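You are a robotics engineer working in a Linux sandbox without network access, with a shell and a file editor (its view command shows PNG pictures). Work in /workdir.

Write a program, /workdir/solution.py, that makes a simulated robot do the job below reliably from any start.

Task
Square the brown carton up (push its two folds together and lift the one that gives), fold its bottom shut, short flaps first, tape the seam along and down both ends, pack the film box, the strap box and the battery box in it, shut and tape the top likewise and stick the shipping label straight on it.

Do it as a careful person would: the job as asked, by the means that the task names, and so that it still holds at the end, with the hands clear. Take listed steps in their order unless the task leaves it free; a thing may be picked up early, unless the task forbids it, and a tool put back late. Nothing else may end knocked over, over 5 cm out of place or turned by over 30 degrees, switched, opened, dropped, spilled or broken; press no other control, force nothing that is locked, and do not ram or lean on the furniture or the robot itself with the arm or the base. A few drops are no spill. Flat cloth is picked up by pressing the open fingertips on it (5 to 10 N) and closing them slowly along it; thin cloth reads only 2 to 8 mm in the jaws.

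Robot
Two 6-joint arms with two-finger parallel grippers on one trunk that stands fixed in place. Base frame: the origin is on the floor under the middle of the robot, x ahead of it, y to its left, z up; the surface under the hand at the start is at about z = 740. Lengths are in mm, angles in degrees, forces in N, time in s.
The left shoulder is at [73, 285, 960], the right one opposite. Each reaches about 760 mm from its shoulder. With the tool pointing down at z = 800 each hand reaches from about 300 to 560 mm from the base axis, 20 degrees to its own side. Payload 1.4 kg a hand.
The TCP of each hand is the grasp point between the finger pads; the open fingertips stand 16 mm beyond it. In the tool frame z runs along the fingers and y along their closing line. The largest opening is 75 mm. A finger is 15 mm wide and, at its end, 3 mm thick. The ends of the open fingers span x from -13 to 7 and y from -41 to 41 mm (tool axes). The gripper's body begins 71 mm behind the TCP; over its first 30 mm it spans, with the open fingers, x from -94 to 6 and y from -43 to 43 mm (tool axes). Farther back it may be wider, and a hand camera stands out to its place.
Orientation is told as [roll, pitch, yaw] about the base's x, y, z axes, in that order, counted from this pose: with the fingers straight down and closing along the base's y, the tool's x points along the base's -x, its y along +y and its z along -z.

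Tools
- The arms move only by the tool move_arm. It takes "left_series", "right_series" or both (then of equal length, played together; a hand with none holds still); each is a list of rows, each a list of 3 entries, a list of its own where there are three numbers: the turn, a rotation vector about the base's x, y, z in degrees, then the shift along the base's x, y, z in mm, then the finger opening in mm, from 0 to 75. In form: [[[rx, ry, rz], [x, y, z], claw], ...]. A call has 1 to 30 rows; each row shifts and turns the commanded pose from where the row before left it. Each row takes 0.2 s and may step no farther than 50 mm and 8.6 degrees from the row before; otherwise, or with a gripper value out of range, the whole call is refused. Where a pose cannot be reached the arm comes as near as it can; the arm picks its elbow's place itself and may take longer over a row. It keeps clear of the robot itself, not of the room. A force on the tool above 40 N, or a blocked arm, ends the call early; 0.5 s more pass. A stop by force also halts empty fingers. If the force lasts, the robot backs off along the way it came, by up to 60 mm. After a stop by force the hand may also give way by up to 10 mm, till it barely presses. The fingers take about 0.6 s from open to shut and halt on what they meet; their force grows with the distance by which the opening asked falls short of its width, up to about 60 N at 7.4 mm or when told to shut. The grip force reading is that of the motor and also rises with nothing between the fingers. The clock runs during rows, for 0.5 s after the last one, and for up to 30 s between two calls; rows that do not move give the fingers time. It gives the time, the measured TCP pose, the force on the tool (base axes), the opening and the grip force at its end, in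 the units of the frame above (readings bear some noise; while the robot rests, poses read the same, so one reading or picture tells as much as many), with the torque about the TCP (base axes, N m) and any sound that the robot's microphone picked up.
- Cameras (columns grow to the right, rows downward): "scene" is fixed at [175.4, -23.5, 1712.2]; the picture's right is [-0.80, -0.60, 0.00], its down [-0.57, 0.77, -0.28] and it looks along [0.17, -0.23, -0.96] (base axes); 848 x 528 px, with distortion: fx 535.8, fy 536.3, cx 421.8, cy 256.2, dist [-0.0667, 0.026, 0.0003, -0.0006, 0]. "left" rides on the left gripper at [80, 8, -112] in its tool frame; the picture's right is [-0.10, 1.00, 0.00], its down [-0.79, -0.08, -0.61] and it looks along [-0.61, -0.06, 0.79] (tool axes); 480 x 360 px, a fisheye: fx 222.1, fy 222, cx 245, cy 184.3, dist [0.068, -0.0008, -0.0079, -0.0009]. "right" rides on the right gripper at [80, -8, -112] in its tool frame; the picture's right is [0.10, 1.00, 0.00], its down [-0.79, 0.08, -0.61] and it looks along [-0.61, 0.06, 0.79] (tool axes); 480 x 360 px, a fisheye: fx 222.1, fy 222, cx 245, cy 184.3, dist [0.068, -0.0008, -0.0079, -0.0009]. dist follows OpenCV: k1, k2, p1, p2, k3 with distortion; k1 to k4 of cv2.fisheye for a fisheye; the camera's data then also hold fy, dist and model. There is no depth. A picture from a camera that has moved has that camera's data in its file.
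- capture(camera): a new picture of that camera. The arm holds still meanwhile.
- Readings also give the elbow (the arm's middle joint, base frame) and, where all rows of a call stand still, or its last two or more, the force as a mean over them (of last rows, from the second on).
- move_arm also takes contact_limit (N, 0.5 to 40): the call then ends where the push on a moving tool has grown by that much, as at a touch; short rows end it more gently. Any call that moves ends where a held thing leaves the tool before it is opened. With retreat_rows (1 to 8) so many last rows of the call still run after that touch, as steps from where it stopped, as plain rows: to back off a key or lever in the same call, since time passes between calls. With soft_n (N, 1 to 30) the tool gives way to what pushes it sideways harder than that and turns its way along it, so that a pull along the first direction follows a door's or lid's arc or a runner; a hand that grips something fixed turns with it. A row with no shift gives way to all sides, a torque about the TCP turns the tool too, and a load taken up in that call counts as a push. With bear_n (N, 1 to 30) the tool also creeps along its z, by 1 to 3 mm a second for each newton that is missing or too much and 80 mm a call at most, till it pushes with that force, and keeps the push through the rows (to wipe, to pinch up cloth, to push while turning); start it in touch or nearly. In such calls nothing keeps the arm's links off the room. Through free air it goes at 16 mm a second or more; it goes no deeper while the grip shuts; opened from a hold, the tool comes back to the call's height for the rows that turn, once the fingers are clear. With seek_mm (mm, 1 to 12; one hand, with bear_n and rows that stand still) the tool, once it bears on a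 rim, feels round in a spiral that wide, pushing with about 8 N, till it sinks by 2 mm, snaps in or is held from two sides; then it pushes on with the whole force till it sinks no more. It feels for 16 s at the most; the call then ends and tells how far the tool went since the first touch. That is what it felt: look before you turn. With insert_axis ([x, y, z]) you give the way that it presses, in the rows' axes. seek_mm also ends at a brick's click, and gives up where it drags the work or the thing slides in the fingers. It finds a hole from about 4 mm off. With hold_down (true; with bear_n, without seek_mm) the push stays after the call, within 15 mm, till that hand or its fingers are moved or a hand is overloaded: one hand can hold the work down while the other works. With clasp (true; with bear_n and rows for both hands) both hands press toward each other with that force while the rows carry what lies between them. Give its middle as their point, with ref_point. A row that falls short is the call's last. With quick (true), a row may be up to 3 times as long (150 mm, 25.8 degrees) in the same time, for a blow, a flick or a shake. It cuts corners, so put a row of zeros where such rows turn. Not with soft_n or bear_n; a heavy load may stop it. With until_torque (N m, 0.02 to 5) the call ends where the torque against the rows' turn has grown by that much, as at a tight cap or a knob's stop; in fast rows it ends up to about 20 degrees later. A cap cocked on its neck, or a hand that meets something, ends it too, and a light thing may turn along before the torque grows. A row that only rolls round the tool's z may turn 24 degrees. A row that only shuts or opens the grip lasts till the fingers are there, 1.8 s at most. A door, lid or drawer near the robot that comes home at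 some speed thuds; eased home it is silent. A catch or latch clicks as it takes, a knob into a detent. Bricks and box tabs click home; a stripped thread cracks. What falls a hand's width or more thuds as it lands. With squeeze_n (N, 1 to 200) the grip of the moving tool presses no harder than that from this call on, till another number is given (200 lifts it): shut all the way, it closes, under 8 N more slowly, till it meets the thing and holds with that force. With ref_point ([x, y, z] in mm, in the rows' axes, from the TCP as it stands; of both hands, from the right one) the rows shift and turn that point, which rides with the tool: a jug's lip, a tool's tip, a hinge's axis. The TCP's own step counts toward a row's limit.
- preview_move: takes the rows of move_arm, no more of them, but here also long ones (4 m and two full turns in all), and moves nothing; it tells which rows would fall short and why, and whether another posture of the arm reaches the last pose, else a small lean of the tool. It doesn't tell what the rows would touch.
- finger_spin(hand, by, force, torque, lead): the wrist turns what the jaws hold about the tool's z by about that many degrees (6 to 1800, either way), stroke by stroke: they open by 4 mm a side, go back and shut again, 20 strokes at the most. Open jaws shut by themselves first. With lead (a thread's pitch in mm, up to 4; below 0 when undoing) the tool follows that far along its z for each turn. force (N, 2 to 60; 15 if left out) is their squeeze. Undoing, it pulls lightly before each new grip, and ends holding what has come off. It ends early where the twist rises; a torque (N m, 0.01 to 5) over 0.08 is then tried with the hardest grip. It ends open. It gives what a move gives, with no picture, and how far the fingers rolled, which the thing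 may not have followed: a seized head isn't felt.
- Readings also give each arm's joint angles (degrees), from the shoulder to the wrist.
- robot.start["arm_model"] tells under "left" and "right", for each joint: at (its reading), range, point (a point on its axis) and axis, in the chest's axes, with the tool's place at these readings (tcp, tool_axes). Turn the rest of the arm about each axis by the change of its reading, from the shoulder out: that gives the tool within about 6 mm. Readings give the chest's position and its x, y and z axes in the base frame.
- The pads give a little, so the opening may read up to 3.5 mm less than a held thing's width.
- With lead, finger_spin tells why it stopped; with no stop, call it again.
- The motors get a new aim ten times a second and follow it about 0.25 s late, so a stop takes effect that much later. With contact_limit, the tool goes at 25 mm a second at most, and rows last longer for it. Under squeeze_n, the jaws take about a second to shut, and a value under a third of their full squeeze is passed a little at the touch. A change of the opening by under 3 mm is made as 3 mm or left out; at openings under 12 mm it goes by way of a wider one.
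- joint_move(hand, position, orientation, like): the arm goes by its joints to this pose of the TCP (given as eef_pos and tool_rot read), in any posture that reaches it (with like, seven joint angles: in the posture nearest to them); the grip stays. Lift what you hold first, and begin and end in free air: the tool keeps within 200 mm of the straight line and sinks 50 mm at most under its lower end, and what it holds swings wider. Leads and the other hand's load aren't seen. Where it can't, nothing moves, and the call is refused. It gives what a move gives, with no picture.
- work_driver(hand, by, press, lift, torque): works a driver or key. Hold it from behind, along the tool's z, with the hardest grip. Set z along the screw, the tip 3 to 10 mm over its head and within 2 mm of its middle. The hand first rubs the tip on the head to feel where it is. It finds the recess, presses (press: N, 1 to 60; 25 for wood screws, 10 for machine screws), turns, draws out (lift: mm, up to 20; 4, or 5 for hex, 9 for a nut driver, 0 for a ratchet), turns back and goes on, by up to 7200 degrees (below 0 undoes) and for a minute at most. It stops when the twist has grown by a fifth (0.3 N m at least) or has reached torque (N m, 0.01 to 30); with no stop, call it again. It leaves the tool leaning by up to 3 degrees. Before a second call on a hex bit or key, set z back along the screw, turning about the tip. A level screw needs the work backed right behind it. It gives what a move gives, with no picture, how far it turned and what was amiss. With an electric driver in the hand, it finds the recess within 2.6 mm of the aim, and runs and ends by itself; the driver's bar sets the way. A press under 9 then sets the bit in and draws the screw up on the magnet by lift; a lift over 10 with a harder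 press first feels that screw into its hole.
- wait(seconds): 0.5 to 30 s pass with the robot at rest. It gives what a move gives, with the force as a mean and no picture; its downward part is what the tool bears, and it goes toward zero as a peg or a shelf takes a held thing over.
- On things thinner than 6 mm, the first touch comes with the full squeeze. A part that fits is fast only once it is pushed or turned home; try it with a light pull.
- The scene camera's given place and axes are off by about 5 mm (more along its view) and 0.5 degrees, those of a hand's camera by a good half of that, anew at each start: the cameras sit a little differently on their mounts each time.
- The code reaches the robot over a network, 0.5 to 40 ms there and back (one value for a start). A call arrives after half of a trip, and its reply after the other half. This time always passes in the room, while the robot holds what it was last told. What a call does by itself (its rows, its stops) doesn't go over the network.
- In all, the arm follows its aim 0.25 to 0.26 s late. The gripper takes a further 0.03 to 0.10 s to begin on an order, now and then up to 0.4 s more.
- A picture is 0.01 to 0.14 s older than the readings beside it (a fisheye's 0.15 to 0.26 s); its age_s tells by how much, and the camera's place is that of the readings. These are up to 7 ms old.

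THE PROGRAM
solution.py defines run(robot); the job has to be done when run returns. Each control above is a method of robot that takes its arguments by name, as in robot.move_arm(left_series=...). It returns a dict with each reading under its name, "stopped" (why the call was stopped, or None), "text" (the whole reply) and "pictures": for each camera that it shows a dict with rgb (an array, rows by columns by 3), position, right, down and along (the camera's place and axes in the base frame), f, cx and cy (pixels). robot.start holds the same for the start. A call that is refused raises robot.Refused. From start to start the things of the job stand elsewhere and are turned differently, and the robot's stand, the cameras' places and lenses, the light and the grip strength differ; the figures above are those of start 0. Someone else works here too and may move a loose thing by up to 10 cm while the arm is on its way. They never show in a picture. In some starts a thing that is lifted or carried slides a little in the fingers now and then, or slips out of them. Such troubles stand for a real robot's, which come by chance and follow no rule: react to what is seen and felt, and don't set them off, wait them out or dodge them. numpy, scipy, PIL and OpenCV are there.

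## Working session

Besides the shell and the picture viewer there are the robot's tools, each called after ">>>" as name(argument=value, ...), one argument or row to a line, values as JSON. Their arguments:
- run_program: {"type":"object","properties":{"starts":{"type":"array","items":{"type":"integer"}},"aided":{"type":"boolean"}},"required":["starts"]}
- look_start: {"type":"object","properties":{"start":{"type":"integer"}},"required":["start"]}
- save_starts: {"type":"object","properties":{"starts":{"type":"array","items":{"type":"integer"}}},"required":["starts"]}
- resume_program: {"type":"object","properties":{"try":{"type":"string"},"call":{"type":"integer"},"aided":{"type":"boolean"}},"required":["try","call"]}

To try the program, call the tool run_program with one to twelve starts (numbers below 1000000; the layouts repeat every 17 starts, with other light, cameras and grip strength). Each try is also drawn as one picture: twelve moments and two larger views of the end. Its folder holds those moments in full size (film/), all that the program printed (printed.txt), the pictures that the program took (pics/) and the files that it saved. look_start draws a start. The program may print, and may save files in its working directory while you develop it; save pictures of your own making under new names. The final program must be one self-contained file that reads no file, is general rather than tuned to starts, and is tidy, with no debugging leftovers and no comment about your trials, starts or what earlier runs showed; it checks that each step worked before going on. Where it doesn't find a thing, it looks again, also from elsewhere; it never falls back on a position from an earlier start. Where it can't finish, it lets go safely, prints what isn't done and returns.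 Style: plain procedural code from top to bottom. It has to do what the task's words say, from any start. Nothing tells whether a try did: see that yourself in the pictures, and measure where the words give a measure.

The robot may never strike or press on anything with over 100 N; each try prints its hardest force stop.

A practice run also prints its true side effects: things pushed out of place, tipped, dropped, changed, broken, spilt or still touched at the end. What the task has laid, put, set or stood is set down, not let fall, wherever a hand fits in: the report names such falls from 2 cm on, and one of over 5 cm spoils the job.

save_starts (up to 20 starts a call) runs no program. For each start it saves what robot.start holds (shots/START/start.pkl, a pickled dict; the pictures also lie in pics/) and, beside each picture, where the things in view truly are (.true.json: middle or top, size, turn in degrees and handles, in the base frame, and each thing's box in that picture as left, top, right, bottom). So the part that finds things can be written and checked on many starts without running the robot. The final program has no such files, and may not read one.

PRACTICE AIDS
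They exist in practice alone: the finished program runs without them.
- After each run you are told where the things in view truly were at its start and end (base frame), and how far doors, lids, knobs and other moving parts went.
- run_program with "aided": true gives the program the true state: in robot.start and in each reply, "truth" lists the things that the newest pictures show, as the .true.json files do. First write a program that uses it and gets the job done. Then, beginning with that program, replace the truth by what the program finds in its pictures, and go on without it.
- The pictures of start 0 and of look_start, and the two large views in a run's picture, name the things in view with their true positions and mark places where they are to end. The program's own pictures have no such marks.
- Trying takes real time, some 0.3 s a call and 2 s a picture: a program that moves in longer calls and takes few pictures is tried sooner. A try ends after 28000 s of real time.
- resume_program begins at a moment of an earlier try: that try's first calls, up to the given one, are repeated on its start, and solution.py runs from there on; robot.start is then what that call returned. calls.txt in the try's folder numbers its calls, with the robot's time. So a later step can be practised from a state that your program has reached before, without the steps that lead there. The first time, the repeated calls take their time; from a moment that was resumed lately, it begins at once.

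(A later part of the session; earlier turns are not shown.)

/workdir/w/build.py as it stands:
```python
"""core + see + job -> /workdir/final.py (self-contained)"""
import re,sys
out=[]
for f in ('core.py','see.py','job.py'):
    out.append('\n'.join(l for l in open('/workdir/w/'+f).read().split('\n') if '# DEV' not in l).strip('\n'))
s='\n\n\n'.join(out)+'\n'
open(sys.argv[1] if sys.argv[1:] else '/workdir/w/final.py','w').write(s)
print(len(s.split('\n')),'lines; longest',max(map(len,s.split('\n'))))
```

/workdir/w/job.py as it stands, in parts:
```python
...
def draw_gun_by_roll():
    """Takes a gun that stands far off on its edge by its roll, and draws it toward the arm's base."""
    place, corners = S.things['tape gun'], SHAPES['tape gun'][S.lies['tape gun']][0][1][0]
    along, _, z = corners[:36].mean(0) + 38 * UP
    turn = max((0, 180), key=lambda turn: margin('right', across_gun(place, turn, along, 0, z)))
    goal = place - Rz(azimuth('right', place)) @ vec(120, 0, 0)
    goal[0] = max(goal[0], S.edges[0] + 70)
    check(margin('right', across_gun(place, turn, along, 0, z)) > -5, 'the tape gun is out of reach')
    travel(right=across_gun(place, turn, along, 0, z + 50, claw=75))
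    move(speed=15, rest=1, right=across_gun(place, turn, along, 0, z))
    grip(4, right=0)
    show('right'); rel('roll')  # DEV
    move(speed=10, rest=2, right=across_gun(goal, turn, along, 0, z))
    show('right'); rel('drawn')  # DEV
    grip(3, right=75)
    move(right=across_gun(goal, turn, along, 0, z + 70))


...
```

>>> run_program(
  starts=[476,477,478,479,480,481,482,484,486,488,489,491],
  aided=true,
)

```text
start 476: the program ran to its end; ended at 914 s after 398 calls; force stops 0; side effects: none; picture: runs/133_start476/film.png
truly, at the start (base frame, mm): brown carton middle [317.0, -256.0, 742.0], turned -65.0 degrees; film box middle [485.0, -88.0, 759.0], turned 177.0 degrees; brown carton inside top [276.0, -274.0, 818.0], turned -65.0 degrees; strap box middle [314.0, -70.0, 760.0], turned 33.0 degrees; battery box middle [304.0, 76.0, 755.0], turned 45.0 degrees; shipping label middle [493.0, 83.0, 815.0], turned -116.0 degrees; brown carton left bottom flap middle [225.0, -259.0, 748.0], turned to 0.0 degrees (shut 90.0, open 0.0); brown carton front bottom flap middle [236.0, -293.0, 742.0], turned to 0.0 degrees (shut 90.0, open 0.0); brown carton left wall middle [302.0, -224.0, 748.0], turned to 2.0 degrees (shut 90.0, open 0.0); brown carton back bottom flap middle [298.0, -429.0, 751.0], turned to 0.0 degrees (shut 90.0, open 0.0); brown carton back wall middle [379.0, -392.0, 751.0], turned to 178.0 degrees (shut 90.0, open 0.0); brown carton left top flap middle [380.0, -189.0, 748.0], turned to 0.0 degrees (shut 90.0, open 0.0); brown carton front top flap middle [398.0, -219.0, 742.0], turned to 0.0 degrees (shut 90.0, open 0.0); brown carton back top flap middle [460.0, -355.0, 751.0], turned to 0.0 degrees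 (shut 90.0, open 0.0); label feeder middle [516.0, 72.0, 777.0], turned -116.0 degrees; red tape gun middle [364.0, -666.0, 769.0], turned 10.0 degrees
truly, at the end (base frame, mm): brown carton middle [317.0, -279.0, 866.0], turned -91.0 degrees; film box middle [486.0, -87.0, 759.0], turned 178.0 degrees; brown carton inside top [394.0, -280.0, 911.0], turned -91.0 degrees; strap box middle [314.0, -70.0, 760.0], turned 33.0 degrees; battery box middle [304.0, 76.0, 755.0], turned 45.0 degrees; shipping label middle [493.0, 83.0, 815.0], turned -116.0 degrees
truly, parts that move: brown carton left bottom flap turns from 90 (shut) to 0 (open) degrees: 0 at the start, 0 to 0 on the way, -0 at the end; brown carton front bottom flap turns from 90 (shut) to 0 (open) degrees: 0 at the start, 0 to 1.5 on the way, 1.1 at the end; brown carton left wall turns from 90 (shut) to 0 (open) degrees: 2 at the start, 2 to 135 on the way, 89.6 at the end; brown carton back bottom flap turns from 90 (shut) to 0 (open) degrees: 0 at the start, -14.6 to 7.8 on the way, 0.9 at the end; brown carton back wall turns from 90 (shut) to 0 (open) degrees: 178 at the start, 45 to 178 on the way, 90.4 at the end; brown carton left top flap turns from 90 (shut) to 0 (open) degrees: 0 at the start, 0 to 0.3 on the way, 0.3 at the end; brown carton front top flap turns from 90 (shut) to 0 (open) degrees: 0 at the start, 0 to 1.4 on the way, 1.4 at the end; brown carton back top flap turns from 90 (shut) to 0 (open) degrees: 0 at the start, 0 to 0 on the way, 0 at the end

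start 477: the program ran to its end; ended at 670 s after 309 calls; force stops 0; side effects: none; picture: runs/133_start477/film.png
truly, at the start (base frame, mm): brown carton middle [489.0, -273.0, 742.0], turned -110.0 degrees; film box middle [607.0, -103.0, 759.0], turned -176.0 degrees; brown carton inside top [447.0, -258.0, 818.0], turned -110.0 degrees; strap box middle [463.0, -73.0, 760.0], turned 5.0 degrees; battery box middle [518.0, 119.0, 755.0], turned 5.0 degrees; shipping label middle [705.0, 29.0, 815.0], turned -98.0 degrees; brown carton front bottom flap middle [406.0, -243.0, 742.0], turned to 0.0 degrees (shut 90.0, open 0.0); brown carton left bottom flap middle [421.0, -211.0, 748.0], turned to 0.0 degrees (shut 90.0, open 0.0); brown carton back bottom flap middle [355.0, -384.0, 751.0], turned to 0.0 degrees (shut 90.0, open 0.0); brown carton left wall middle [501.0, -240.0, 748.0], turned to 2.0 degrees (shut 90.0, open 0.0); brown carton right bottom flap middle [347.0, -418.0, 744.0], turned to -0.0 degrees (shut 90.0, open 0.0); brown carton back wall middle [439.0, -414.0, 751.0], turned to 178.0 degrees (shut 90.0, open 0.0); brown carton left top flap middle [581.0, -269.0, 748.0], turned to 0.0 degrees (shut 90.0, open 0.0); brown carton front top flap middle [573.0, -303.0, 742.0], turned to 0.0 degrees (shut 90.0, open 0.0); brown carton back top flap middle [522.0, -444.0, 751.0], turned to 0.0 degrees (shut 90.0, open 0.0)
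truly, at the end (base frame, mm): brown carton middle [312.0, -211.0, 866.0], turned -97.0 degrees; film box middle [608.0, -102.0, 759.0], turned -177.0 degrees; brown carton inside top [388.0, -220.0, 911.0], turned -97.0 degrees; strap box middle [459.0, -67.0, 760.0], turned -3.0 degrees; battery box middle [518.0, 119.0, 755.0], turned 5.0 degrees; shipping label middle [705.0, 29.0, 815.0], turned -98.0 degrees; brown carton right bottom flap middle [374.0, -335.0, 951.0], turned to 0.1 degrees (shut 90.0, open 0.0)
truly, parts that move: brown carton front bottom flap turns from 90 (shut) to 0 (open) degrees: 0 at the start, 0 to 1.3 on the way, 1.1 at the end; brown carton left bottom flap turns from 90 (shut) to 0 (open) degrees: 0 at the start, 0 to 0 on the way, -0 at the end; brown carton back bottom flap turns from 90 (shut) to 0 (open) degrees: 0 at the start, -17.6 to 8.7 on the way, 0.9 at the end; brown carton left wall turns from 90 (shut) to 0 (open) degrees: 2 at the start, 2 to 135 on the way, 87 at the end; brown carton right bottom flap turns from 90 (shut) to 0 (open) degrees: -0 at the start, -0 to 0.1 on the way, 0.1 at the end; brown carton back wall turns from 90 (shut) to 0 (open) degrees: 178 at the start, 45 to 178 on the way, 93 at the end; brown carton left top flap turns from 90 (shut) to 0 (open) degrees: 0 at the start, 0 to 0.9 on the way, 0.9 at the end; brown carton front top flap turns from 90 (shut) to 0 (open) degrees: 0 at the start, 0 to 5.3 on the way, 0.5 at the end

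start 478: the program ran to its end; ended at 685 s after 309 calls; force stops 0; side effects: none; picture: runs/133_start478/film.png
truly, at the start (base frame, mm): brown carton middle [450.0, -255.0, 742.0], turned -90.0 degrees; film box middle [575.0, -94.0, 759.0], turned 159.0 degrees; brown carton inside top [405.0, -255.0, 818.0], turned -90.0 degrees; strap box middle [371.0, -16.0, 760.0], turned -1.0 degrees; battery box middle [455.0, 103.0, 755.0], turned -18.0 degrees; shipping label middle [555.0, 50.0, 815.0], turned -90.0 degrees; brown carton left bottom flap middle [365.0, -220.0, 748.0], turned to 0.0 degrees (shut 90.0, open 0.0); brown carton front bottom flap middle [361.0, -255.0, 742.0], turned to 0.0 degrees (shut 90.0, open 0.0); brown carton left wall middle [450.0, -220.0, 748.0], turned to 2.0 degrees (shut 90.0, open 0.0); brown carton back bottom flap middle [361.0, -405.0, 751.0], turned to 0.0 degrees (shut 90.0, open 0.0); brown carton back wall middle [450.0, -405.0, 751.0], turned to 178.0 degrees (shut 90.0, open 0.0); brown carton left top flap middle [535.0, -220.0, 748.0], turned to 0.0 degrees (shut 90.0, open 0.0); brown carton front top flap middle [539.0, -255.0, 742.0], turned to 0.0 degrees (shut 90.0, open 0.0); brown carton back top flap middle [539.0, -405.0, 751.0], turned to 0.0 degrees (shut 90.0, open 0.0)
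truly, at the end (base frame, mm): brown carton middle [324.0, -251.0, 866.0], turned -91.0 degrees; film box middle [576.0, -93.0, 759.0], turned 160.0 degrees; brown carton inside top [400.0, -252.0, 911.0], turned -91.0 degrees; strap box middle [371.0, -16.0, 760.0], turned -1.0 degrees; battery box middle [455.0, 103.0, 755.0], turned -18.0 degrees; shipping label middle [555.0, 50.0, 815.0], turned -90.0 degrees; brown carton right bottom flap middle [399.0, -362.0, 951.0], turned to 0.1 degrees (shut 90.0, open 0.0); brown carton front bottom flap middle [324.0, -251.0, 955.0], turned to 1.0 degrees (shut 90.0, open 0.0)
truly, parts that move: brown carton left bottom flap turns from 90 (shut) to 0 (open) degrees: 0 at the start, 0 to 0 on the way, 0 at the end; brown carton front bottom flap turns from 90 (shut) to 0 (open) degrees: 0 at the start, 0 to 1.2 on the way, 1 at the end; brown carton left wall turns from 90 (shut) to 0 (open) degrees: 2 at the start, 2 to 135 on the way, 91.3 at the end; brown carton back bottom flap turns from 90 (shut) to 0 (open) degrees: 0 at the start, -11.1 to 8 on the way, 0.8 at the end; brown carton back wall turns from 90 (shut) to 0 (open) degrees: 178 at the start, 45 to 178 on the way, 88.7 at the end; brown carton left top flap turns from 90 (shut) to 0 (open) degrees: 0 at the start, 0 to 1.7 on the way, 1.3 at the end; brown carton front top flap turns from 90 (shut) to 0 (open) degrees: 0 at the start, 0 to 4.6 on the way, 0.4 at the end; brown carton back top flap turns from 90 (shut) to 0 (open) degrees: 0 at the start, 0 to 1.4 on the way, 1.2 at the end

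start 479: the program ran to its end; ended at 539 s after 242 calls; force stops 0; side effects: none; picture: runs/133_start479/film.png
truly, at the start (base frame, mm): brown carton middle [458.0, -169.0, 742.0], turned -97.0 degrees; film box middle [540.0, 37.0, 759.0], turned -99.0 degrees; brown carton inside top [413.0, -163.0, 818.0], turned -97.0 degrees; strap box middle [375.0, 62.0, 760.0], turned 147.0 degrees; battery box middle [533.0, 206.0, 755.0], turned 91.0 degrees; shipping label middle [653.0, 169.0, 815.0], turned -125.0 degrees; brown carton left bottom flap middle [378.0, -123.0, 748.0], turned to 0.0 degrees (shut 90.0, open 0.0); brown carton front bottom flap middle [369.0, -157.0, 742.0], turned to 0.0 degrees (shut 90.0, open 0.0); brown carton back bottom flap middle [350.0, -306.0, 751.0], turned to 0.0 degrees (shut 90.0, open 0.0); brown carton left wall middle [462.0, -134.0, 748.0], turned to 2.0 degrees (shut 90.0, open 0.0); brown carton back wall middle [439.0, -317.0, 751.0], turned to 178.0 degrees (shut 90.0, open 0.0); brown carton left top flap middle [546.0, -144.0, 748.0], turned to 0.0 degrees (shut 90.0, open 0.0); brown carton front top flap middle [546.0, -180.0, 742.0], turned to 0.0 degrees (shut 90.0, open 0.0); brown carton back top flap middle [527.0, -328.0, 751.0], turned to 0.0 degrees (shut 90.0, open 0.0)
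truly, at the end (base frame, mm): brown carton middle [305.0, -161.0, 866.0], turned -97.0 degrees; film box middle [540.0, 37.0, 759.0], turned -99.0 degrees; brown carton inside top [381.0, -171.0, 911.0], turned -97.0 degrees; strap box middle [375.0, 62.0, 760.0], turned 147.0 degrees; battery box middle [533.0, 206.0, 755.0], turned 91.0 degrees; shipping label middle [653.0, 169.0, 815.0], turned -125.0 degrees
truly, parts that move: brown carton left bottom flap turns from 90 (shut) to 0 (open) degrees: 0 at the start, 0 to 0 on the way, -0 at the end; brown carton front bottom flap turns from 90 (shut) to 0 (open) degrees: 0 at the start, 0 to 0.1 on the way, 0.1 at the end; brown carton back bottom flap turns from 90 (shut) to 0 (open) degrees: 0 at the start, -10.3 to 7.9 on the way, 0.7 at the end; brown carton left wall turns from 90 (shut) to 0 (open) degrees: 2 at the start, 2 to 135 on the way, 91.8 at the end; brown carton back wall turns from 90 (shut) to 0 (open) degrees: 178 at the start, 45 to 178 on the way, 88.1 at the end; brown carton left top flap turns from 90 (shut) to 0 (open) degrees: 0 at the start, 0 to 0 on the way, 0 at the end; brown carton front top flap turns from 90 (shut) to 0 (open) degrees: 0 at the start, 0 to 5.3 on the way, 0.2 at the end; brown carton back top flap turns from 90 (shut) to 0 (open) degrees: 0 at the start, 0 to 0.1 on the way, 0.1 at the end

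start 480: the program ran to its end; ended at 585 s after 272 calls; force stops 0; side effects: none; picture: runs/133_start480/film.png
truly, at the start (base frame, mm): film box middle [505.0, 111.0, 759.0], turned 12.0 degrees; brown carton inside top [385.0, -94.0, 818.0], turned -87.0 degrees; strap box middle [359.0, 144.0, 760.0], turned 35.0 degrees; battery box middle [299.0, 252.0, 755.0], turned -76.0 degrees; shipping label middle [504.0, 303.0, 815.0], turned -73.0 degrees; brown carton left bottom flap middle [343.0, -62.0, 748.0], turned to 0.0 degrees (shut 90.0, open 0.0); brown carton front bottom flap middle [341.0, -97.0, 742.0], turned to 0.0 degrees (shut 90.0, open 0.0); brown carton left wall middle [427.0, -57.0, 748.0], turned to 2.0 degrees (shut 90.0, open 0.0); brown carton back bottom flap middle [349.0, -247.0, 751.0], turned to 0.0 degrees (shut 90.0, open 0.0); brown carton back wall middle [437.0, -242.0, 751.0], turned to 178.0 degrees (shut 90.0, open 0.0); brown carton left top flap middle [512.0, -52.0, 748.0], turned to 0.0 degrees (shut 90.0, open 0.0); brown carton front top flap middle [518.0, -87.0, 742.0], turned to 0.0 degrees (shut 90.0, open 0.0); brown carton back top flap middle [526.0, -237.0, 751.0], turned to 0.0 degrees (shut 90.0, open 0.0); label feeder middle [528.0, 310.0, 777.0], turned -73.0 degrees
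truly, at the end (base frame, mm): brown carton middle [336.0, -123.0, 866.0], turned -81.0 degrees; film box middle [504.0, 112.0, 759.0], turned 11.0 degrees; brown carton inside top [412.0, -111.0, 911.0], turned -81.0 degrees; strap box middle [359.0, 144.0, 760.0], turned 35.0 degrees; battery box middle [299.0, 252.0, 755.0], turned -76.0 degrees; shipping label middle [504.0, 303.0, 815.0], turned -73.0 degrees
truly, parts that move: brown carton left bottom flap turns from 90 (shut) to 0 (open) degrees: 0 at the start, 0 to 0 on the way, -0 at the end; brown carton front bottom flap turns from 90 (shut) to 0 (open) degrees: 0 at the start, 0 to 0.3 on the way, 0.3 at the end; brown carton left wall turns from 90 (shut) to 0 (open) degrees: 2 at the start, 2 to 135 on the way, 84.2 at the end; brown carton back bottom flap turns from 90 (shut) to 0 (open) degrees: 0 at the start, -17.3 to 8.1 on the way, 0.7 at the end; brown carton back wall turns from 90 (shut) to 0 (open) degrees: 178 at the start, 45 to 178 on the way, 95.6 at the end; brown carton left top flap turns from 90 (shut) to 0 (open) degrees: 0 at the start, 0 to 0.1 on the way, 0.1 at the end; brown carton front top flap turns from 90 (shut) to 0 (open) degrees: 0 at the start, 0 to 0.1 on the way, 0.1 at the end; brown carton back top flap turns from 90 (shut) to 0 (open) degrees: 0 at the start, 0 to 0.1 on the way, 0.1 at the end

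start 481: the program ran to its end; ended at 669 s after 313 calls; force stops 0; side effects: none; picture: runs/133_start481/film.png
truly, at the start (base frame, mm): brown carton middle [360.0, -220.0, 742.0], turned -78.0 degrees; film box middle [563.0, -100.0, 759.0], turned -13.0 degrees; brown carton inside top [316.0, -230.0, 818.0], turned -78.0 degrees; strap box middle [355.0, -21.0, 760.0], turned -143.0 degrees; battery box middle [267.0, 148.0, 755.0], turned -52.0 degrees; shipping label middle [496.0, 157.0, 815.0], turned -104.0 degrees; brown carton left wall middle [353.0, -186.0, 748.0], turned to 2.0 degrees (shut 90.0, open 0.0); brown carton left bottom flap middle [270.0, -204.0, 748.0], turned to 0.0 degrees (shut 90.0, open 0.0); brown carton front bottom flap middle [273.0, -239.0, 742.0], turned to 0.0 degrees (shut 90.0, open 0.0); brown carton left top flap middle [436.0, -168.0, 748.0], turned to 0.0 degrees (shut 90.0, open 0.0); brown carton front top flap middle [447.0, -202.0, 742.0], turned to 0.0 degrees (shut 90.0, open 0.0); brown carton back wall middle [392.0, -367.0, 751.0], turned to 178.0 degrees (shut 90.0, open 0.0); brown carton back bottom flap middle [305.0, -385.0, 751.0], turned to 0.0 degrees (shut 90.0, open 0.0); brown carton back top flap middle [478.0, -348.0, 751.0], turned to 0.0 degrees (shut 90.0, open 0.0); label feeder middle [521.0, 151.0, 777.0], turned -104.0 degrees; red tape gun middle [414.0, -616.0, 769.0], turned 10.0 degrees
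truly, at the end (base frame, mm): brown carton middle [332.0, -195.0, 866.0], turned -88.0 degrees; film box middle [630.0, -97.0, 759.0], turned 4.0 degrees; brown carton inside top [409.0, -193.0, 911.0], turned -88.0 degrees; strap box middle [356.0, -17.0, 760.0], turned -144.0 degrees; battery box middle [267.0, 148.0, 755.0], turned -52.0 degrees; shipping label middle [496.0, 157.0, 815.0], turned -104.0 degrees
truly, parts that move: brown carton left wall turns from 90 (shut) to 0 (open) degrees: 2 at the start, 2 to 135 on the way, 91.3 at the end; brown carton left bottom flap turns from 90 (shut) to 0 (open) degrees: 0 at the start, 0 to 2.8 on the way, 1.3 at the end; brown carton front bottom flap turns from 90 (shut) to 0 (open) degrees: 0 at the start, 0 to 0.7 on the way, 0.6 at the end; brown carton left top flap turns from 90 (shut) to 0 (open) degrees: 0 at the start, 0 to 1 on the way, 0.9 at the end; brown carton front top flap turns from 90 (shut) to 0 (open) degrees: 0 at the start, 0 to 0.6 on the way, 0.6 at the end; brown carton back wall turns from 90 (shut) to 0 (open) degrees: 178 at the start, 45 to 178 on the way, 88.9 at the end; brown carton back bottom flap turns from 90 (shut) to 0 (open) degrees: 0 at the start, -15.7 to 7.5 on the way, 1 at the end; brown carton back top flap turns from 90 (shut) to 0 (open) degrees: 0 at the start, 0 to 0 on the way, 0 at the end

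start 482: the program ran to its end; ended at 769 s after 346 calls; force stops 0; side effects: none; picture: runs/133_start482/film.png
truly, at the start (base frame, mm): brown carton middle [400.0, -205.0, 742.0], turned -90.0 degrees; film box middle [585.0, -34.0, 759.0], turned -140.0 degrees; brown carton inside top [355.0, -205.0, 818.0], turned -90.0 degrees; strap box middle [379.0, -10.0, 760.0], turned -82.0 degrees; battery box middle [251.0, 42.0, 755.0], turned 142.0 degrees; shipping label middle [505.0, 100.0, 815.0], turned -90.0 degrees; brown carton back bottom flap middle [311.0, -355.0, 751.0], turned to 0.0 degrees (shut 90.0, open 0.0); brown carton front bottom flap middle [311.0, -205.0, 742.0], turned to 0.0 degrees (shut 90.0, open 0.0); brown carton back wall middle [400.0, -355.0, 751.0], turned to 178.0 degrees (shut 90.0, open 0.0); brown carton left bottom flap middle [315.0, -170.0, 748.0], turned to 0.0 degrees (shut 90.0, open 0.0); brown carton left wall middle [400.0, -170.0, 748.0], turned to 2.0 degrees (shut 90.0, open 0.0); label feeder middle [531.0, 100.0, 777.0], turned -90.0 degrees; brown carton back top flap middle [489.0, -355.0, 751.0], turned to 0.0 degrees (shut 90.0, open 0.0); brown carton front top flap middle [489.0, -205.0, 742.0], turned to 0.0 degrees (shut 90.0, open 0.0); brown carton left top flap middle [485.0, -170.0, 748.0], turned to 0.0 degrees (shut 90.0, open 0.0); red tape gun middle [414.0, -616.0, 769.0], turned 10.0 degrees
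truly, at the end (base frame, mm): brown carton middle [332.0, -154.0, 866.0], turned -88.0 degrees; film box middle [588.0, -22.0, 759.0], turned -142.0 degrees; brown carton inside top [409.0, -152.0, 911.0], turned -88.0 degrees; strap box middle [380.0, 12.0, 760.0], turned -90.0 degrees; battery box middle [251.0, 42.0, 755.0], turned 142.0 degrees; shipping label middle [505.0, 100.0, 815.0], turned -90.0 degrees
truly, parts that move: brown carton back bottom flap turns from 90 (shut) to 0 (open) degrees: 0 at the start, -10.4 to 8.1 on the way, 0.7 at the end; brown carton front bottom flap turns from 90 (shut) to 0 (open) degrees: 0 at the start, 0 to 1.4 on the way, 1.1 at the end; brown carton back wall turns from 90 (shut) to 0 (open) degrees: 178 at the start, 45 to 178 on the way, 89.4 at the end; brown carton left bottom flap turns from 90 (shut) to 0 (open) degrees: 0 at the start, 0 to 0 on the way, -0 at the end; brown carton left wall turns from 90 (shut) to 0 (open) degrees: 2 at the start, 2 to 135 on the way, 90.6 at the end; brown carton back top flap turns from 90 (shut) to 0 (open) degrees: 0 at the start, 0 to 2.3 on the way, 1.1 at the end; brown carton front top flap turns from 90 (shut) to 0 (open) degrees: 0 at the start, 0 to 0.5 on the way, 0.4 at the end; brown carton left top flap turns from 90 (shut) to 0 (open) degrees: 0 at the start, 0 to 1.5 on the way, 1.4 at the end

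start 484: the program ran to its end; ended at 736 s after 329 calls; force stops 0; side effects: order gun on the floor; order gun was dropped, not set down; picture: runs/133_start484/film.png
truly, at the start (base frame, mm): brown carton middle [475.0, -157.0, 742.0], turned -91.0 degrees; film box middle [542.0, 49.0, 759.0], turned -7.0 degrees; brown carton inside top [430.0, -156.0, 818.0], turned -91.0 degrees; strap box middle [399.0, 57.0, 760.0], turned -156.0 degrees; battery box middle [361.0, 163.0, 755.0], turned -52.0 degrees; shipping label middle [530.0, 216.0, 815.0], turned -103.0 degrees; brown carton front bottom flap middle [386.0, -156.0, 742.0], turned to 0.0 degrees (shut 90.0, open 0.0); brown carton left bottom flap middle [390.0, -121.0, 748.0], turned to 0.0 degrees (shut 90.0, open 0.0); brown carton back bottom flap middle [383.0, -305.0, 751.0], turned to 0.0 degrees (shut 90.0, open 0.0); brown carton left wall middle [475.0, -122.0, 748.0], turned to 2.0 degrees (shut 90.0, open 0.0); brown carton back wall middle [472.0, -307.0, 751.0], turned to 178.0 degrees (shut 90.0, open 0.0); brown carton left top flap middle [560.0, -124.0, 748.0], turned to 0.0 degrees (shut 90.0, open 0.0); brown carton front top flap middle [563.0, -159.0, 742.0], turned to 0.0 degrees (shut 90.0, open 0.0); brown carton back top flap middle [560.0, -309.0, 751.0], turned to 0.0 degrees (shut 90.0, open 0.0); label feeder middle [555.0, 211.0, 777.0], turned -103.0 degrees
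truly, at the end (base frame, mm): brown carton middle [304.0, -143.0, 866.0], turned -98.0 degrees; film box middle [542.0, 49.0, 759.0], turned -7.0 degrees; brown carton inside top [380.0, -154.0, 911.0], turned -98.0 degrees; strap box middle [400.0, 58.0, 760.0], turned -156.0 degrees; battery box middle [361.0, 163.0, 755.0], turned -52.0 degrees; shipping label middle [530.0, 216.0, 815.0], turned -103.0 degrees
truly, parts that move: brown carton front bottom flap turns from 90 (shut) to 0 (open) degrees: 0 at the start, 0 to 0.7 on the way, 0.7 at the end; brown carton left bottom flap turns from 90 (shut) to 0 (open) degrees: 0 at the start, 0 to 0.4 on the way, 0.4 at the end; brown carton back bottom flap turns from 90 (shut) to 0 (open) degrees: 0 at the start, -13.6 to 7.2 on the way, 0.8 at the end; brown carton left wall turns from 90 (shut) to 0 (open) degrees: 2 at the start, 2 to 135 on the way, 89.6 at the end; brown carton back wall turns from 90 (shut) to 0 (open) degrees: 178 at the start, 45 to 178 on the way, 90.4 at the end; brown carton left top flap turns from 90 (shut) to 0 (open) degrees: 0 at the start, 0 to 0.1 on the way, 0.1 at the end; brown carton front top flap turns from 90 (shut) to 0 (open) degrees: 0 at the start, 0 to 0.2 on the way, 0.2 at the end; brown carton back top flap turns from 90 (shut) to 0 (open) degrees: 0 at the start, 0 to 0.1 on the way, 0.1 at the end

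start 486: the program ran to its end; ended at 792 s after 354 calls; force stops 0; side effects: none; picture: runs/133_start486/film.png
truly, at the start (base frame, mm): film box middle [609.0, -36.0, 759.0], turned 20.0 degrees; brown carton inside top [502.0, -240.0, 818.0], turned -102.0 degrees; strap box middle [468.0, -23.0, 760.0], turned 150.0 degrees; battery box middle [440.0, 110.0, 755.0], turned 75.0 degrees; shipping label middle [615.0, 176.0, 815.0], turned -117.0 degrees; brown carton front bottom flap middle [459.0, -231.0, 742.0], turned to 0.0 degrees (shut 90.0, open 0.0); brown carton left bottom flap middle [470.0, -198.0, 748.0], turned to 0.0 degrees (shut 90.0, open 0.0); brown carton back bottom flap middle [428.0, -378.0, 751.0], turned to 0.0 degrees (shut 90.0, open 0.0); brown carton right bottom flap middle [424.0, -413.0, 744.0], turned to -0.0 degrees (shut 90.0, open 0.0); brown carton left wall middle [553.0, -215.0, 748.0], turned to 2.0 degrees (shut 90.0, open 0.0); brown carton back wall middle [515.0, -396.0, 751.0], turned to 178.0 degrees (shut 90.0, open 0.0); label feeder middle [638.0, 164.0, 777.0], turned -117.0 degrees; brown carton left top flap middle [636.0, -233.0, 748.0], turned to 0.0 degrees (shut 90.0, open 0.0); brown carton front top flap middle [633.0, -268.0, 742.0], turned to 0.0 degrees (shut 90.0, open 0.0); brown carton back top flap middle [601.0, -415.0, 751.0], turned to 0.0 degrees (shut 90.0, open 0.0)
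truly, at the end (base frame, mm): brown carton middle [352.0, -206.0, 866.0], turned -95.0 degrees; film box middle [610.0, -35.0, 759.0], turned 20.0 degrees; brown carton inside top [429.0, -212.0, 911.0], turned -95.0 degrees; strap box middle [468.0, -23.0, 760.0], turned 150.0 degrees; battery box middle [440.0, 110.0, 755.0], turned 75.0 degrees; shipping label middle [615.0, 176.0, 815.0], turned -117.0 degrees
truly, parts that move: brown carton front bottom flap turns from 90 (shut) to 0 (open) degrees: 0 at the start, 0 to 1.4 on the way, 1.1 at the end; brown carton left bottom flap turns from 90 (shut) to 0 (open) degrees: 0 at the start, 0 to 0 on the way, -0 at the end; brown carton back bottom flap turns from 90 (shut) to 0 (open) degrees: 0 at the start, -21.7 to 11.5 on the way, 1.4 at the end; brown carton right bottom flap turns from 90 (shut) to 0 (open) degrees: -0 at the start, -0 to -0 on the way, 0 at the end; brown carton left wall turns from 90 (shut) to 0 (open) degrees: 2 at the start, 2 to 135 on the way, 88.1 at the end; brown carton back wall turns from 90 (shut) to 0 (open) degrees: 178 at the start, 45 to 178 on the way, 91.9 at the end; brown carton left top flap turns from 90 (shut) to 0 (open) degrees: 0 at the start, 0 to 0.7 on the way, 0.7 at the end; brown carton front top flap turns from 90 (shut) to 0 (open) degrees: 0 at the start, 0 to 3.6 on the way, 1.3 at the end

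start 488: the program ran to its end; ended at 951 s after 425 calls; force stops 0; side effects: none; picture: runs/133_start488/film.png
truly, at the start (base frame, mm): brown carton middle [387.0, -297.0, 742.0], turned -107.0 degrees; film box middle [430.0, -77.0, 759.0], turned -96.0 degrees; brown carton inside top [345.0, -283.0, 818.0], turned -107.0 degrees; strap box middle [286.0, -63.0, 760.0], turned 106.0 degrees; battery box middle [329.0, 142.0, 755.0], turned -158.0 degrees; shipping label middle [528.0, 49.0, 815.0], turned -89.0 degrees; brown carton back bottom flap middle [258.0, -413.0, 751.0], turned to 0.0 degrees (shut 90.0, open 0.0); brown carton front bottom flap middle [302.0, -270.0, 742.0], turned to 0.0 degrees (shut 90.0, open 0.0); brown carton back wall middle [343.0, -440.0, 751.0], turned to 178.0 degrees (shut 90.0, open 0.0); brown carton left bottom flap middle [317.0, -238.0, 748.0], turned to 0.0 degrees (shut 90.0, open 0.0); brown carton left wall middle [398.0, -263.0, 748.0], turned to 2.0 degrees (shut 90.0, open 0.0); brown carton right bottom flap middle [251.0, -448.0, 744.0], turned to -0.0 degrees (shut 90.0, open 0.0); brown carton right wall middle [332.0, -473.0, 744.0], turned to 2.0 degrees (shut 90.0, open 0.0); brown carton back top flap middle [427.0, -466.0, 751.0], turned to 0.0 degrees (shut 90.0, open 0.0); brown carton front top flap middle [472.0, -323.0, 742.0], turned to 0.0 degrees (shut 90.0, open 0.0); brown carton left top flap middle [479.0, -288.0, 748.0], turned to 0.0 degrees (shut 90.0, open 0.0)
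truly, at the end (base frame, mm): brown carton middle [302.0, -271.0, 866.0], turned -89.0 degrees; film box middle [423.0, -62.0, 759.0], turned -101.0 degrees; brown carton inside top [378.0, -270.0, 911.0], turned -89.0 degrees; strap box middle [286.0, -63.0, 760.0], turned 106.0 degrees; battery box middle [329.0, 142.0, 755.0], turned -158.0 degrees; shipping label middle [528.0, 49.0, 815.0], turned -89.0 degrees
truly, parts that move: brown carton back bottom flap turns from 90 (shut) to 0 (open) degrees: 0 at the start, -11.1 to 8 on the way, 0.8 at the end; brown carton front bottom flap turns from 90 (shut) to 0 (open) degrees: 0 at the start, 0 to 1.5 on the way, 1.1 at the end; brown carton back wall turns from 90 (shut) to 0 (open) degrees: 178 at the start, 45 to 178 on the way, 89.6 at the end; brown carton left bottom flap turns from 90 (shut) to 0 (open) degrees: 0 at the start, 0 to 0 on the way, 0 at the end; brown carton left wall turns from 90 (shut) to 0 (open) degrees: 2 at the start, 2 to 135 on the way, 90.4 at the end; brown carton right bottom flap turns from 90 (shut) to 0 (open) degrees: -0 at the start, -0 to 0.6 on the way, 0.6 at the end; brown carton right wall turns from 90 (shut) to 0 (open) degrees: 2 at the start, 2 to 135 on the way, 90.4 at the end; brown carton back top flap turns from 90 (shut) to 0 (open) degrees: 0 at the start, 0 to 1.8 on the way, 1.2 at the end

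start 489: the program ran to its end; ended at 722 s after 322 calls; force stops 0; side effects: none; picture: runs/133_start489/film.png
truly, at the start (base frame, mm): brown carton middle [575.0, -266.0, 742.0], turned -114.0 degrees; film box middle [681.0, -52.0, 759.0], turned -22.0 degrees; brown carton inside top [534.0, -248.0, 818.0], turned -114.0 degrees; strap box middle [413.0, -71.0, 760.0], turned -21.0 degrees; battery box middle [387.0, 47.0, 755.0], turned 114.0 degrees; shipping label middle [513.0, 119.0, 815.0], turned -69.0 degrees; brown carton back bottom flap middle [434.0, -368.0, 751.0], turned to 0.0 degrees (shut 90.0, open 0.0); brown carton right bottom flap middle [423.0, -402.0, 744.0], turned to -0.0 degrees (shut 90.0, open 0.0); brown carton front bottom flap middle [494.0, -231.0, 742.0], turned to 0.0 degrees (shut 90.0, open 0.0); brown carton left bottom flap middle [511.0, -200.0, 748.0], turned to 0.0 degrees (shut 90.0, open 0.0); brown carton back wall middle [515.0, -403.0, 751.0], turned to 178.0 degrees (shut 90.0, open 0.0); brown carton left wall middle [589.0, -234.0, 748.0], turned to 2.0 degrees (shut 90.0, open 0.0); label feeder middle [537.0, 128.0, 777.0], turned -69.0 degrees; brown carton back top flap middle [596.0, -439.0, 751.0], turned to 0.0 degrees (shut 90.0, open 0.0); brown carton front top flap middle [656.0, -302.0, 742.0], turned to 0.0 degrees (shut 90.0, open 0.0); brown carton left top flap middle [667.0, -268.0, 748.0], turned to 0.0 degrees (shut 90.0, open 0.0)
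truly, at the end (base frame, mm): brown carton middle [302.0, -242.0, 866.0], turned -93.0 degrees; film box middle [681.0, -52.0, 759.0], turned -22.0 degrees; brown carton inside top [379.0, -245.0, 911.0], turned -93.0 degrees; strap box middle [412.0, -69.0, 760.0], turned -20.0 degrees; battery box middle [387.0, 47.0, 755.0], turned 114.0 degrees; shipping label middle [513.0, 119.0, 815.0], turned -69.0 degrees; brown carton right bottom flap middle [373.0, -353.0, 951.0], turned to 0.0 degrees (shut 90.0, open 0.0); brown carton front bottom flap middle [303.0, -242.0, 955.0], turned to 1.2 degrees (shut 90.0, open 0.0)
truly, parts that move: brown carton back bottom flap turns from 90 (shut) to 0 (open) degrees: 0 at the start, -22.4 to 10.4 on the way, 1.4 at the end; brown carton right bottom flap turns from 90 (shut) to 0 (open) degrees: -0 at the start, -0 to -0 on the way, 0 at the end; brown carton front bottom flap turns from 90 (shut) to 0 (open) degrees: 0 at the start, 0 to 1.4 on the way, 1.2 at the end; brown carton left bottom flap turns from 90 (shut) to 0 (open) degrees: 0 at the start, 0 to 0 on the way, -0 at the end; brown carton back wall turns from 90 (shut) to 0 (open) degrees: 178 at the start, 45 to 178 on the way, 87 at the end; brown carton left wall turns from 90 (shut) to 0 (open) degrees: 2 at the start, 2 to 135 on the way, 93 at the end; brown carton back top flap turns from 90 (shut) to 0 (open) degrees: 0 at the start, 0 to 0 on the way, 0 at the end; brown carton front top flap turns from 90 (shut) to 0 (open) degrees: 0 at the start, 0 to 3.6 on the way, 1.4 at the end

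start 491: the program ran to its end; ended at 586 s after 262 calls; force stops 0; side effects: order gun on the floor; picture: runs/133_start491/film.png
truly, at the start (base frame, mm): brown carton middle [510.0, -98.0, 742.0], turned -99.0 degrees; film box middle [684.0, 59.0, 759.0], turned 25.0 degrees; brown carton inside top [466.0, -91.0, 818.0], turned -99.0 degrees; strap box middle [438.0, 132.0, 760.0], turned -30.0 degrees; battery box middle [488.0, 291.0, 755.0], turned -56.0 degrees; shipping label middle [651.0, 192.0, 815.0], turned -80.0 degrees; brown carton front bottom flap middle [422.0, -84.0, 742.0], turned to 0.0 degrees (shut 90.0, open 0.0); brown carton left bottom flap middle [432.0, -50.0, 748.0], turned to 0.0 degrees (shut 90.0, open 0.0); brown carton back bottom flap middle [398.0, -232.0, 751.0], turned to 0.0 degrees (shut 90.0, open 0.0); brown carton right bottom flap middle [397.0, -268.0, 744.0], turned to -0.0 degrees (shut 90.0, open 0.0); brown carton left wall middle [516.0, -64.0, 748.0], turned to 2.0 degrees (shut 90.0, open 0.0); brown carton back wall middle [486.0, -246.0, 751.0], turned to 178.0 degrees (shut 90.0, open 0.0); brown carton left top flap middle [599.0, -77.0, 748.0], turned to 0.0 degrees (shut 90.0, open 0.0); brown carton front top flap middle [598.0, -113.0, 742.0], turned to 0.0 degrees (shut 90.0, open 0.0); brown carton back top flap middle [574.0, -261.0, 751.0], turned to 0.0 degrees (shut 90.0, open 0.0)
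truly, at the end (base frame, mm): brown carton middle [318.0, -143.0, 861.0], turned -100.0 degrees; film box middle [684.0, 59.0, 759.0], turned 25.0 degrees; brown carton inside top [392.0, -156.0, 909.0], turned -100.0 degrees; strap box middle [438.0, 132.0, 760.0], turned -30.0 degrees; battery box middle [488.0, 291.0, 755.0], turned -56.0 degrees; shipping label middle [651.0, 192.0, 815.0], turned -80.0 degrees
truly, parts that move: brown carton front bottom flap turns from 90 (shut) to 0 (open) degrees: 0 at the start, 0 to 0.1 on the way, 0 at the end; brown carton left bottom flap turns from 90 (shut) to 0 (open) degrees: 0 at the start, 0 to 1.9 on the way, 1.2 at the end; brown carton back bottom flap turns from 90 (shut) to 0 (open) degrees: 0 at the start, -20 to 10.9 on the way, 1 at the end; brown carton right bottom flap turns from 90 (shut) to 0 (open) degrees: -0 at the start, -0 to 0.1 on the way, 0.1 at the end; brown carton left wall turns from 90 (shut) to 0 (open) degrees: 2 at the start, 2 to 135 on the way, 84.8 at the end; brown carton back wall turns from 90 (shut) to 0 (open) degrees: 178 at the start, 45 to 178 on the way, 95.2 at the end; brown carton left top flap turns from 90 (shut) to 0 (open) degrees: 0 at the start, 0 to 0.1 on the way, 0.1 at the end; brown carton front top flap turns from 90 (shut) to 0 (open) degrees: 0 at the start, 0 to 5.1 on the way, 1.3 at the end
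```

```bash
cd /workdir/runs; for d in 133_*; do echo == $d; sed -n '/== step 4/,$p' $d/log.txt | grep -E "^(DROP|LOST|tip gun|fetch gun|Trying|STOP| rake|  (tipped|over|laid|drawn) )" | sed -e "s/ F \[.*//" -e 's/ w [0-9.]* gf [0-9.]* \[[^]]*\]//' -e "s/[(')]//g" -e 's/\.0//g' -e 's/the tape gun//' | cut -c1-50 | tr '\n' '|' | cut -c1-900; echo; done
```

```text
== 133_start476
DROP 0 [385 -279 -3]|fetch gun True 180 0 12|  over [439 -666 979], 7, 59|  laid [399 -675 770], 10, 2|DROP 1 [385 -279 -3]|tip gun 180, -15, -45 -26|  drawn [297 -682 790], 103, 91|tip gun 180, -15, -10 12|  tipped [270 -693 790], 122, 139|fetch gun True 180 0 12|  over [440 -665 981], 8, 55|  laid [413 -681 770], 10, 3|DROP 2 [385 -279 -3]|tip gun 180, 0, -45 13|STOP row 5 right hand: the held thing left the too|  tipped [315 -681 793], 112, 59|fetch gun False 180 0 12|  over [471 -652 1020], 9, 26|  laid [384 -664 774], 11, 3|

== 133_start477
DROP 0 [395 -251 1]|tip gun 180, -15, -10 13|  tipped [390 -487 792], 168, 136|fetch gun True 180 0 12|  over [590 -637 1000], 9, 49|  laid [536 -657 772], 11, 3|DROP 1 [395 -251 1]|fetch gun True 180 0 12|  over [587 -639 998], 8, 53|  laid [534 -660 773], 11, 4|DROP 2 [395 -251 1]|fetch gun True 180 0 12|  over [585 -637 996], 9, 52|  laid [533 -660 772], 11, 3|

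== 133_start478
DROP 0 [396 -248 0]|fetch gun False 0 0 -98|DROP 1 [396 -248 0]|fetch gun True 180 0 12|  over [545 -645 1008], 9, 54|  laid [493 -683 776], 9, 7|DROP 2 [396 -248 0]|fetch gun True 180 0 12|  over [541 -646 999], 9, 55|  laid [498 -686 776], 9, 7|

== 133_start479
DROP 0 [407 -180 1]|fetch gun True 180 0 12|  over [600 -551 994], 9, 56|  laid [548 -568 772], 11, 3|DROP 1 [407 -180 1]|fetch gun False 0 0 12|Trying  is not in the fingers|fetch gun False 0 0 -33|STOP [right hand out of reach, approached as far a|Trying an arm was stopped on its way|LOST|

== 133_start480
DROP 0 [406 -164 0]|fetch gun True 180 0 12|  over [496 -456 989], 8, 59|  laid [443 -466 772], 10, 2|Trying  has slid in the fingers|DROP 1 [406 -164 0]|DROP 2 [406 -164 0]|fetch gun False 180 30 10|  over [494 -450 1086], 41, 7|  laid [417 -517 778], 41, 4|

== 133_start481
DROP 0 [413 -206 0]|fetch gun False 0 0 12|  over [530 -596 1064], 10, 8|  laid [437 -614 772], 12, 2|DROP 1 [413 -206 0]|fetch gun True 180 0 12|  over [493 -605 988], 8, 59|  laid [451 -620 772], 10, 2|DROP 2 [413 -206 0]|fetch gun True 180 0 12|  over [486 -605 986], 7, 62|  laid [448 -620 771], 10, 2|

== 133_start482
DROP 0 [399 -200 -1]|tip gun 180, 0, -10 14|  tipped [375 -531 791], 117, 137|fetch gun True 180 0 12|  over [486 -603 997], 8, 56|  laid [441 -615 770], 10, 1|DROP 1 [399 -200 -1]|fetch gun False 0 0 12|  over [519 -595 1064], 10, 8|  laid [425 -612 772], 12, 1|DROP 2 [399 -200 -1]|tip gun 180, 0, -10 14|  tipped [326 -518 792], 97, 136|fetch gun True 180 0 12|  over [479 -602 994], 8, 59|  laid [448 -620 770], 10, 2|

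== 133_start484
DROP 0 [403 -169 2]|fetch gun True 180 0 12|  over [591 -551 991], 8, 58|  laid [545 -572 772], 10, 3|DROP 1 [403 -169 2]|tip gun 180, -15, -45 8|  tipped [447 -630 788], 127, 97|tip gun 180, -15, -25 -32|  drawn [377 -566 786], 128, 89|tip gun 180, -15, 10 11|  tipped [406 -541 786], 126, 140|fetch gun True 180 0 12|  over [590 -550 995], 10, 51|  laid [534 -567 769], 11, 1|DROP 2 [403 -169 2]|Trying  is nowhere to be seen|Trying  is nowhere to be seen|LOST|

== 133_start486
Trying  has slid in the fingers|DROP 0 [434 -224 0]|Trying  has slid in the fingers|DROP 1 [434 -224 0]|DROP 2 [434 -224 0]|tip gun 180, -15, -25 8|  tipped [469 -618 795], 120, 123|fetch gun True 180 0 12|  over [624 -582 1001], 9, 50|  laid [568 -601 771], 11, 2|

== 133_start488
DROP 0 [376 -267 -2]|fetch gun True 180 0 12|  over [497 -658 986], 6, 56|  laid [448 -674 772], 9, 3|DROP 1 [376 -267 -2]|fetch gun True 180 0 12|  over [503 -657 991], 7, 52|  laid [447 -670 771], 10, 2|DROP 2 [376 -267 -2]|tip gun 180, -15, -45 10|  tipped [317 -711 793], 122, 87|tip gun 180, -15, -10 -72|  drawn [270 -619 790], 120, 90|tip gun 180, -15, 10 13|  tipped [315 -595 790], 105, 43|fetch gun False 180 10 12|  over [522 -651 1028], 18, 31|  laid [435 -687 777], 20, 5|

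== 133_start489
Trying  has slid in the fingers|DROP 0 [397 -264 0]|DROP 1 [397 -264 0]|fetch gun True 0 0 -54| rake tape gun right [35, -20, 120] [23, 29, 23, 2|fetch gun True 180 0 12|STOP row 29 right hand: the held thing left the to|Trying an arm was stopped on its way|fetch gun True 180 0 12|  over [614 -634 1012], 10, 42|  laid [540 -651 774], 13, 3|DROP 2 [397 -264 0]|tip gun 180, -15, -25 10|  tipped [425 -648 796], 131, 122|fetch gun True 180 0 12|  over [601 -635 1006], 10, 49|  laid [536 -669 775], 11, 6|

== 133_start491
DROP 0 [423 -167 2]|fetch gun True 180 0 12|  over [538 -467 982], 9, 66|  laid [507 -490 773], 9, 4|DROP 1 [423 -167 2]|Trying  is nowhere to be seen|Trying  is nowhere to be seen|LOST|
```

```bash
cd /workdir/w; ls; python3 build.py /workdir/w/final.py; python3 lint.py final.py | grep undefined; wc -l final.py; grep -n "DEV" job.py core.py see.py | head -30
```

```text
M.pkl
__pycache__
a.png
b.png
build.py
clear.py
core.py
core_old.py
core_v1.py
core_v10.py
core_v7.py
core_v8.py
dbg.py
dev.py
dry.py
dry2.py
dry4.sh
e1.py
ed.py
edge.pkl
ends126.png
err.pkl
final.py
gun.pkl
hash0.txt
inside.pkl
job.py
job_v1.py
job_v10.py
job_v11a.py
job_v2.py
job_v3.py
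job_v4.py
job_v5.py
job_v6.py
job_v7.py
job_v8.py
kin.py
last.sh
laststart.pkl
lay.py
ld.py
lg.sh
lib.py
lint.py
logs.sh
mc.py
mc100.txt
mc_0.pkl
mc_100.pkl
mcs.py
mk.sh
mkk.sh
mont.py
prev.pkl
prev2.pkl
see.py
see_v10.py
see_v5.py
see_v6.py
see_v7.py
see_v8.py
smoke.py
sol_tape1.py
sol_tape_ok.py
sol_v10.py
sol_v8.py
sol_v9.py
st
st.py
st.sh
st2
st3
stages.py
starts
stiff.pkl
sum.py
sum.sh
t1.py
t10.py
t11.py
t12.py
t13.py
t14.py
t15.py
t16.py
t17.py
t18.py
t19.py
t2.py
t20.py
t21.py
t22.py
t23.py
t24.py
t25.py
t26.py
t27.py
t28.py
t29.py
t3.py
t30.py
t31.py
t32.py
t33.py
t34.py
t35.py
t36.py
t37.py
t38.py
t39.py
t4.py
t40.py
t41.py
t42.py
t43.py
t44.py
t45.py
t46.py
t47.py
t48.py
t5.py
t50.py
t51.py
t52.py
t6.py
t60.py
t61.py
t62.py
t63.py
t64.py
t65.py
t66.py
t7.py
t8.py
t80.py
t81.py
t82.py
t83.pkl
t83.py
t84.py
t9.py
t90.py
t91.py
t92.py
t93.py
t94.py
t95.py
t96.py
t97.py
t98.py
tst1.py
tv.py
vc.py
vp.py
vs.py
vt.py
zoom.py
2004 lines; longest 120
2003 final.py
job.py:1:from see import *  # DEV
job.py:2:from dbg import *  # DEV
job.py:39:        for h in ways: np.linalg.norm(lag(h)) > 12 and print('PARKLAG', h, I(lag(h)))  # DEV
job.py:93:            versus(name, place, quality, pic, lie * (lie != 'face up') + ' below' * (area[1] < 500))  # DEV
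job.py:108:    versus(name, place, quality, pic)  # DEV
job.py:136:        if fits[0][2] is not None: versus('carton', fits[0][1], fits[0][0], pic, fits[0][2], shapes)  # DEV
job.py:144:        print('   rivals', [(f[2], round(f[0], 2), round(fit(pic, shapes[f[2]], f[1], ())[1], 2)) for f in rivals])  # DEV
job.py:148:    if abs(S.carton - place).max() > 3: print('   refined', I(S.carton), round(quality, 2))  # DEV
job.py:161:    if more > 0.015: print('   bare', round(S.bare, 3), round(more, 3))  # DEV
job.py:196:    print('calibration', marks, disagreement)  # DEV
job.py:277:    print(' rake', name, h, how, [round(leeway(h, way, name)) for way in ways(h, *how)])  # DEV
job.py:282:    show(h)  # DEV
job.py:335:    show('right')  # DEV
job.py:347:    print('lean', lean); show()  # DEV
job.py:350:    show()  # DEV
job.py:357:            if angle in (10, 55): show()  # DEV
job.py:378:    show('right'); shot('135')  # DEV
job.py:386:    print('squaring place', goal)  # DEV
job.py:418:    print('work place', goal)  # DEV
job.py:427:    show('right')  # DEV
job.py:438:    show('right'); shot('stand')  # DEV
job.py:466:    show(); shot('spread')  # DEV
job.py:487:    show()  # DEV
job.py:492:    show(); shot('arc')  # DEV
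job.py:495:    show(); shot('short')  # DEV
job.py:498:    print('   bent', round(least), side, round(most))  # DEV
job.py:502:    shot('rest')  # DEV
job.py:529:        show('right'); shot('pinned')  # DEV
job.py:538:    show('left'); shot('down')  # DEV
job.py:547:    shot('let go')  # DEV
```

```bash
cd /workdir/runs; ls -d 133_start479; head -c 7000 133_start479/printed.txt
```

```text
133_start479
```

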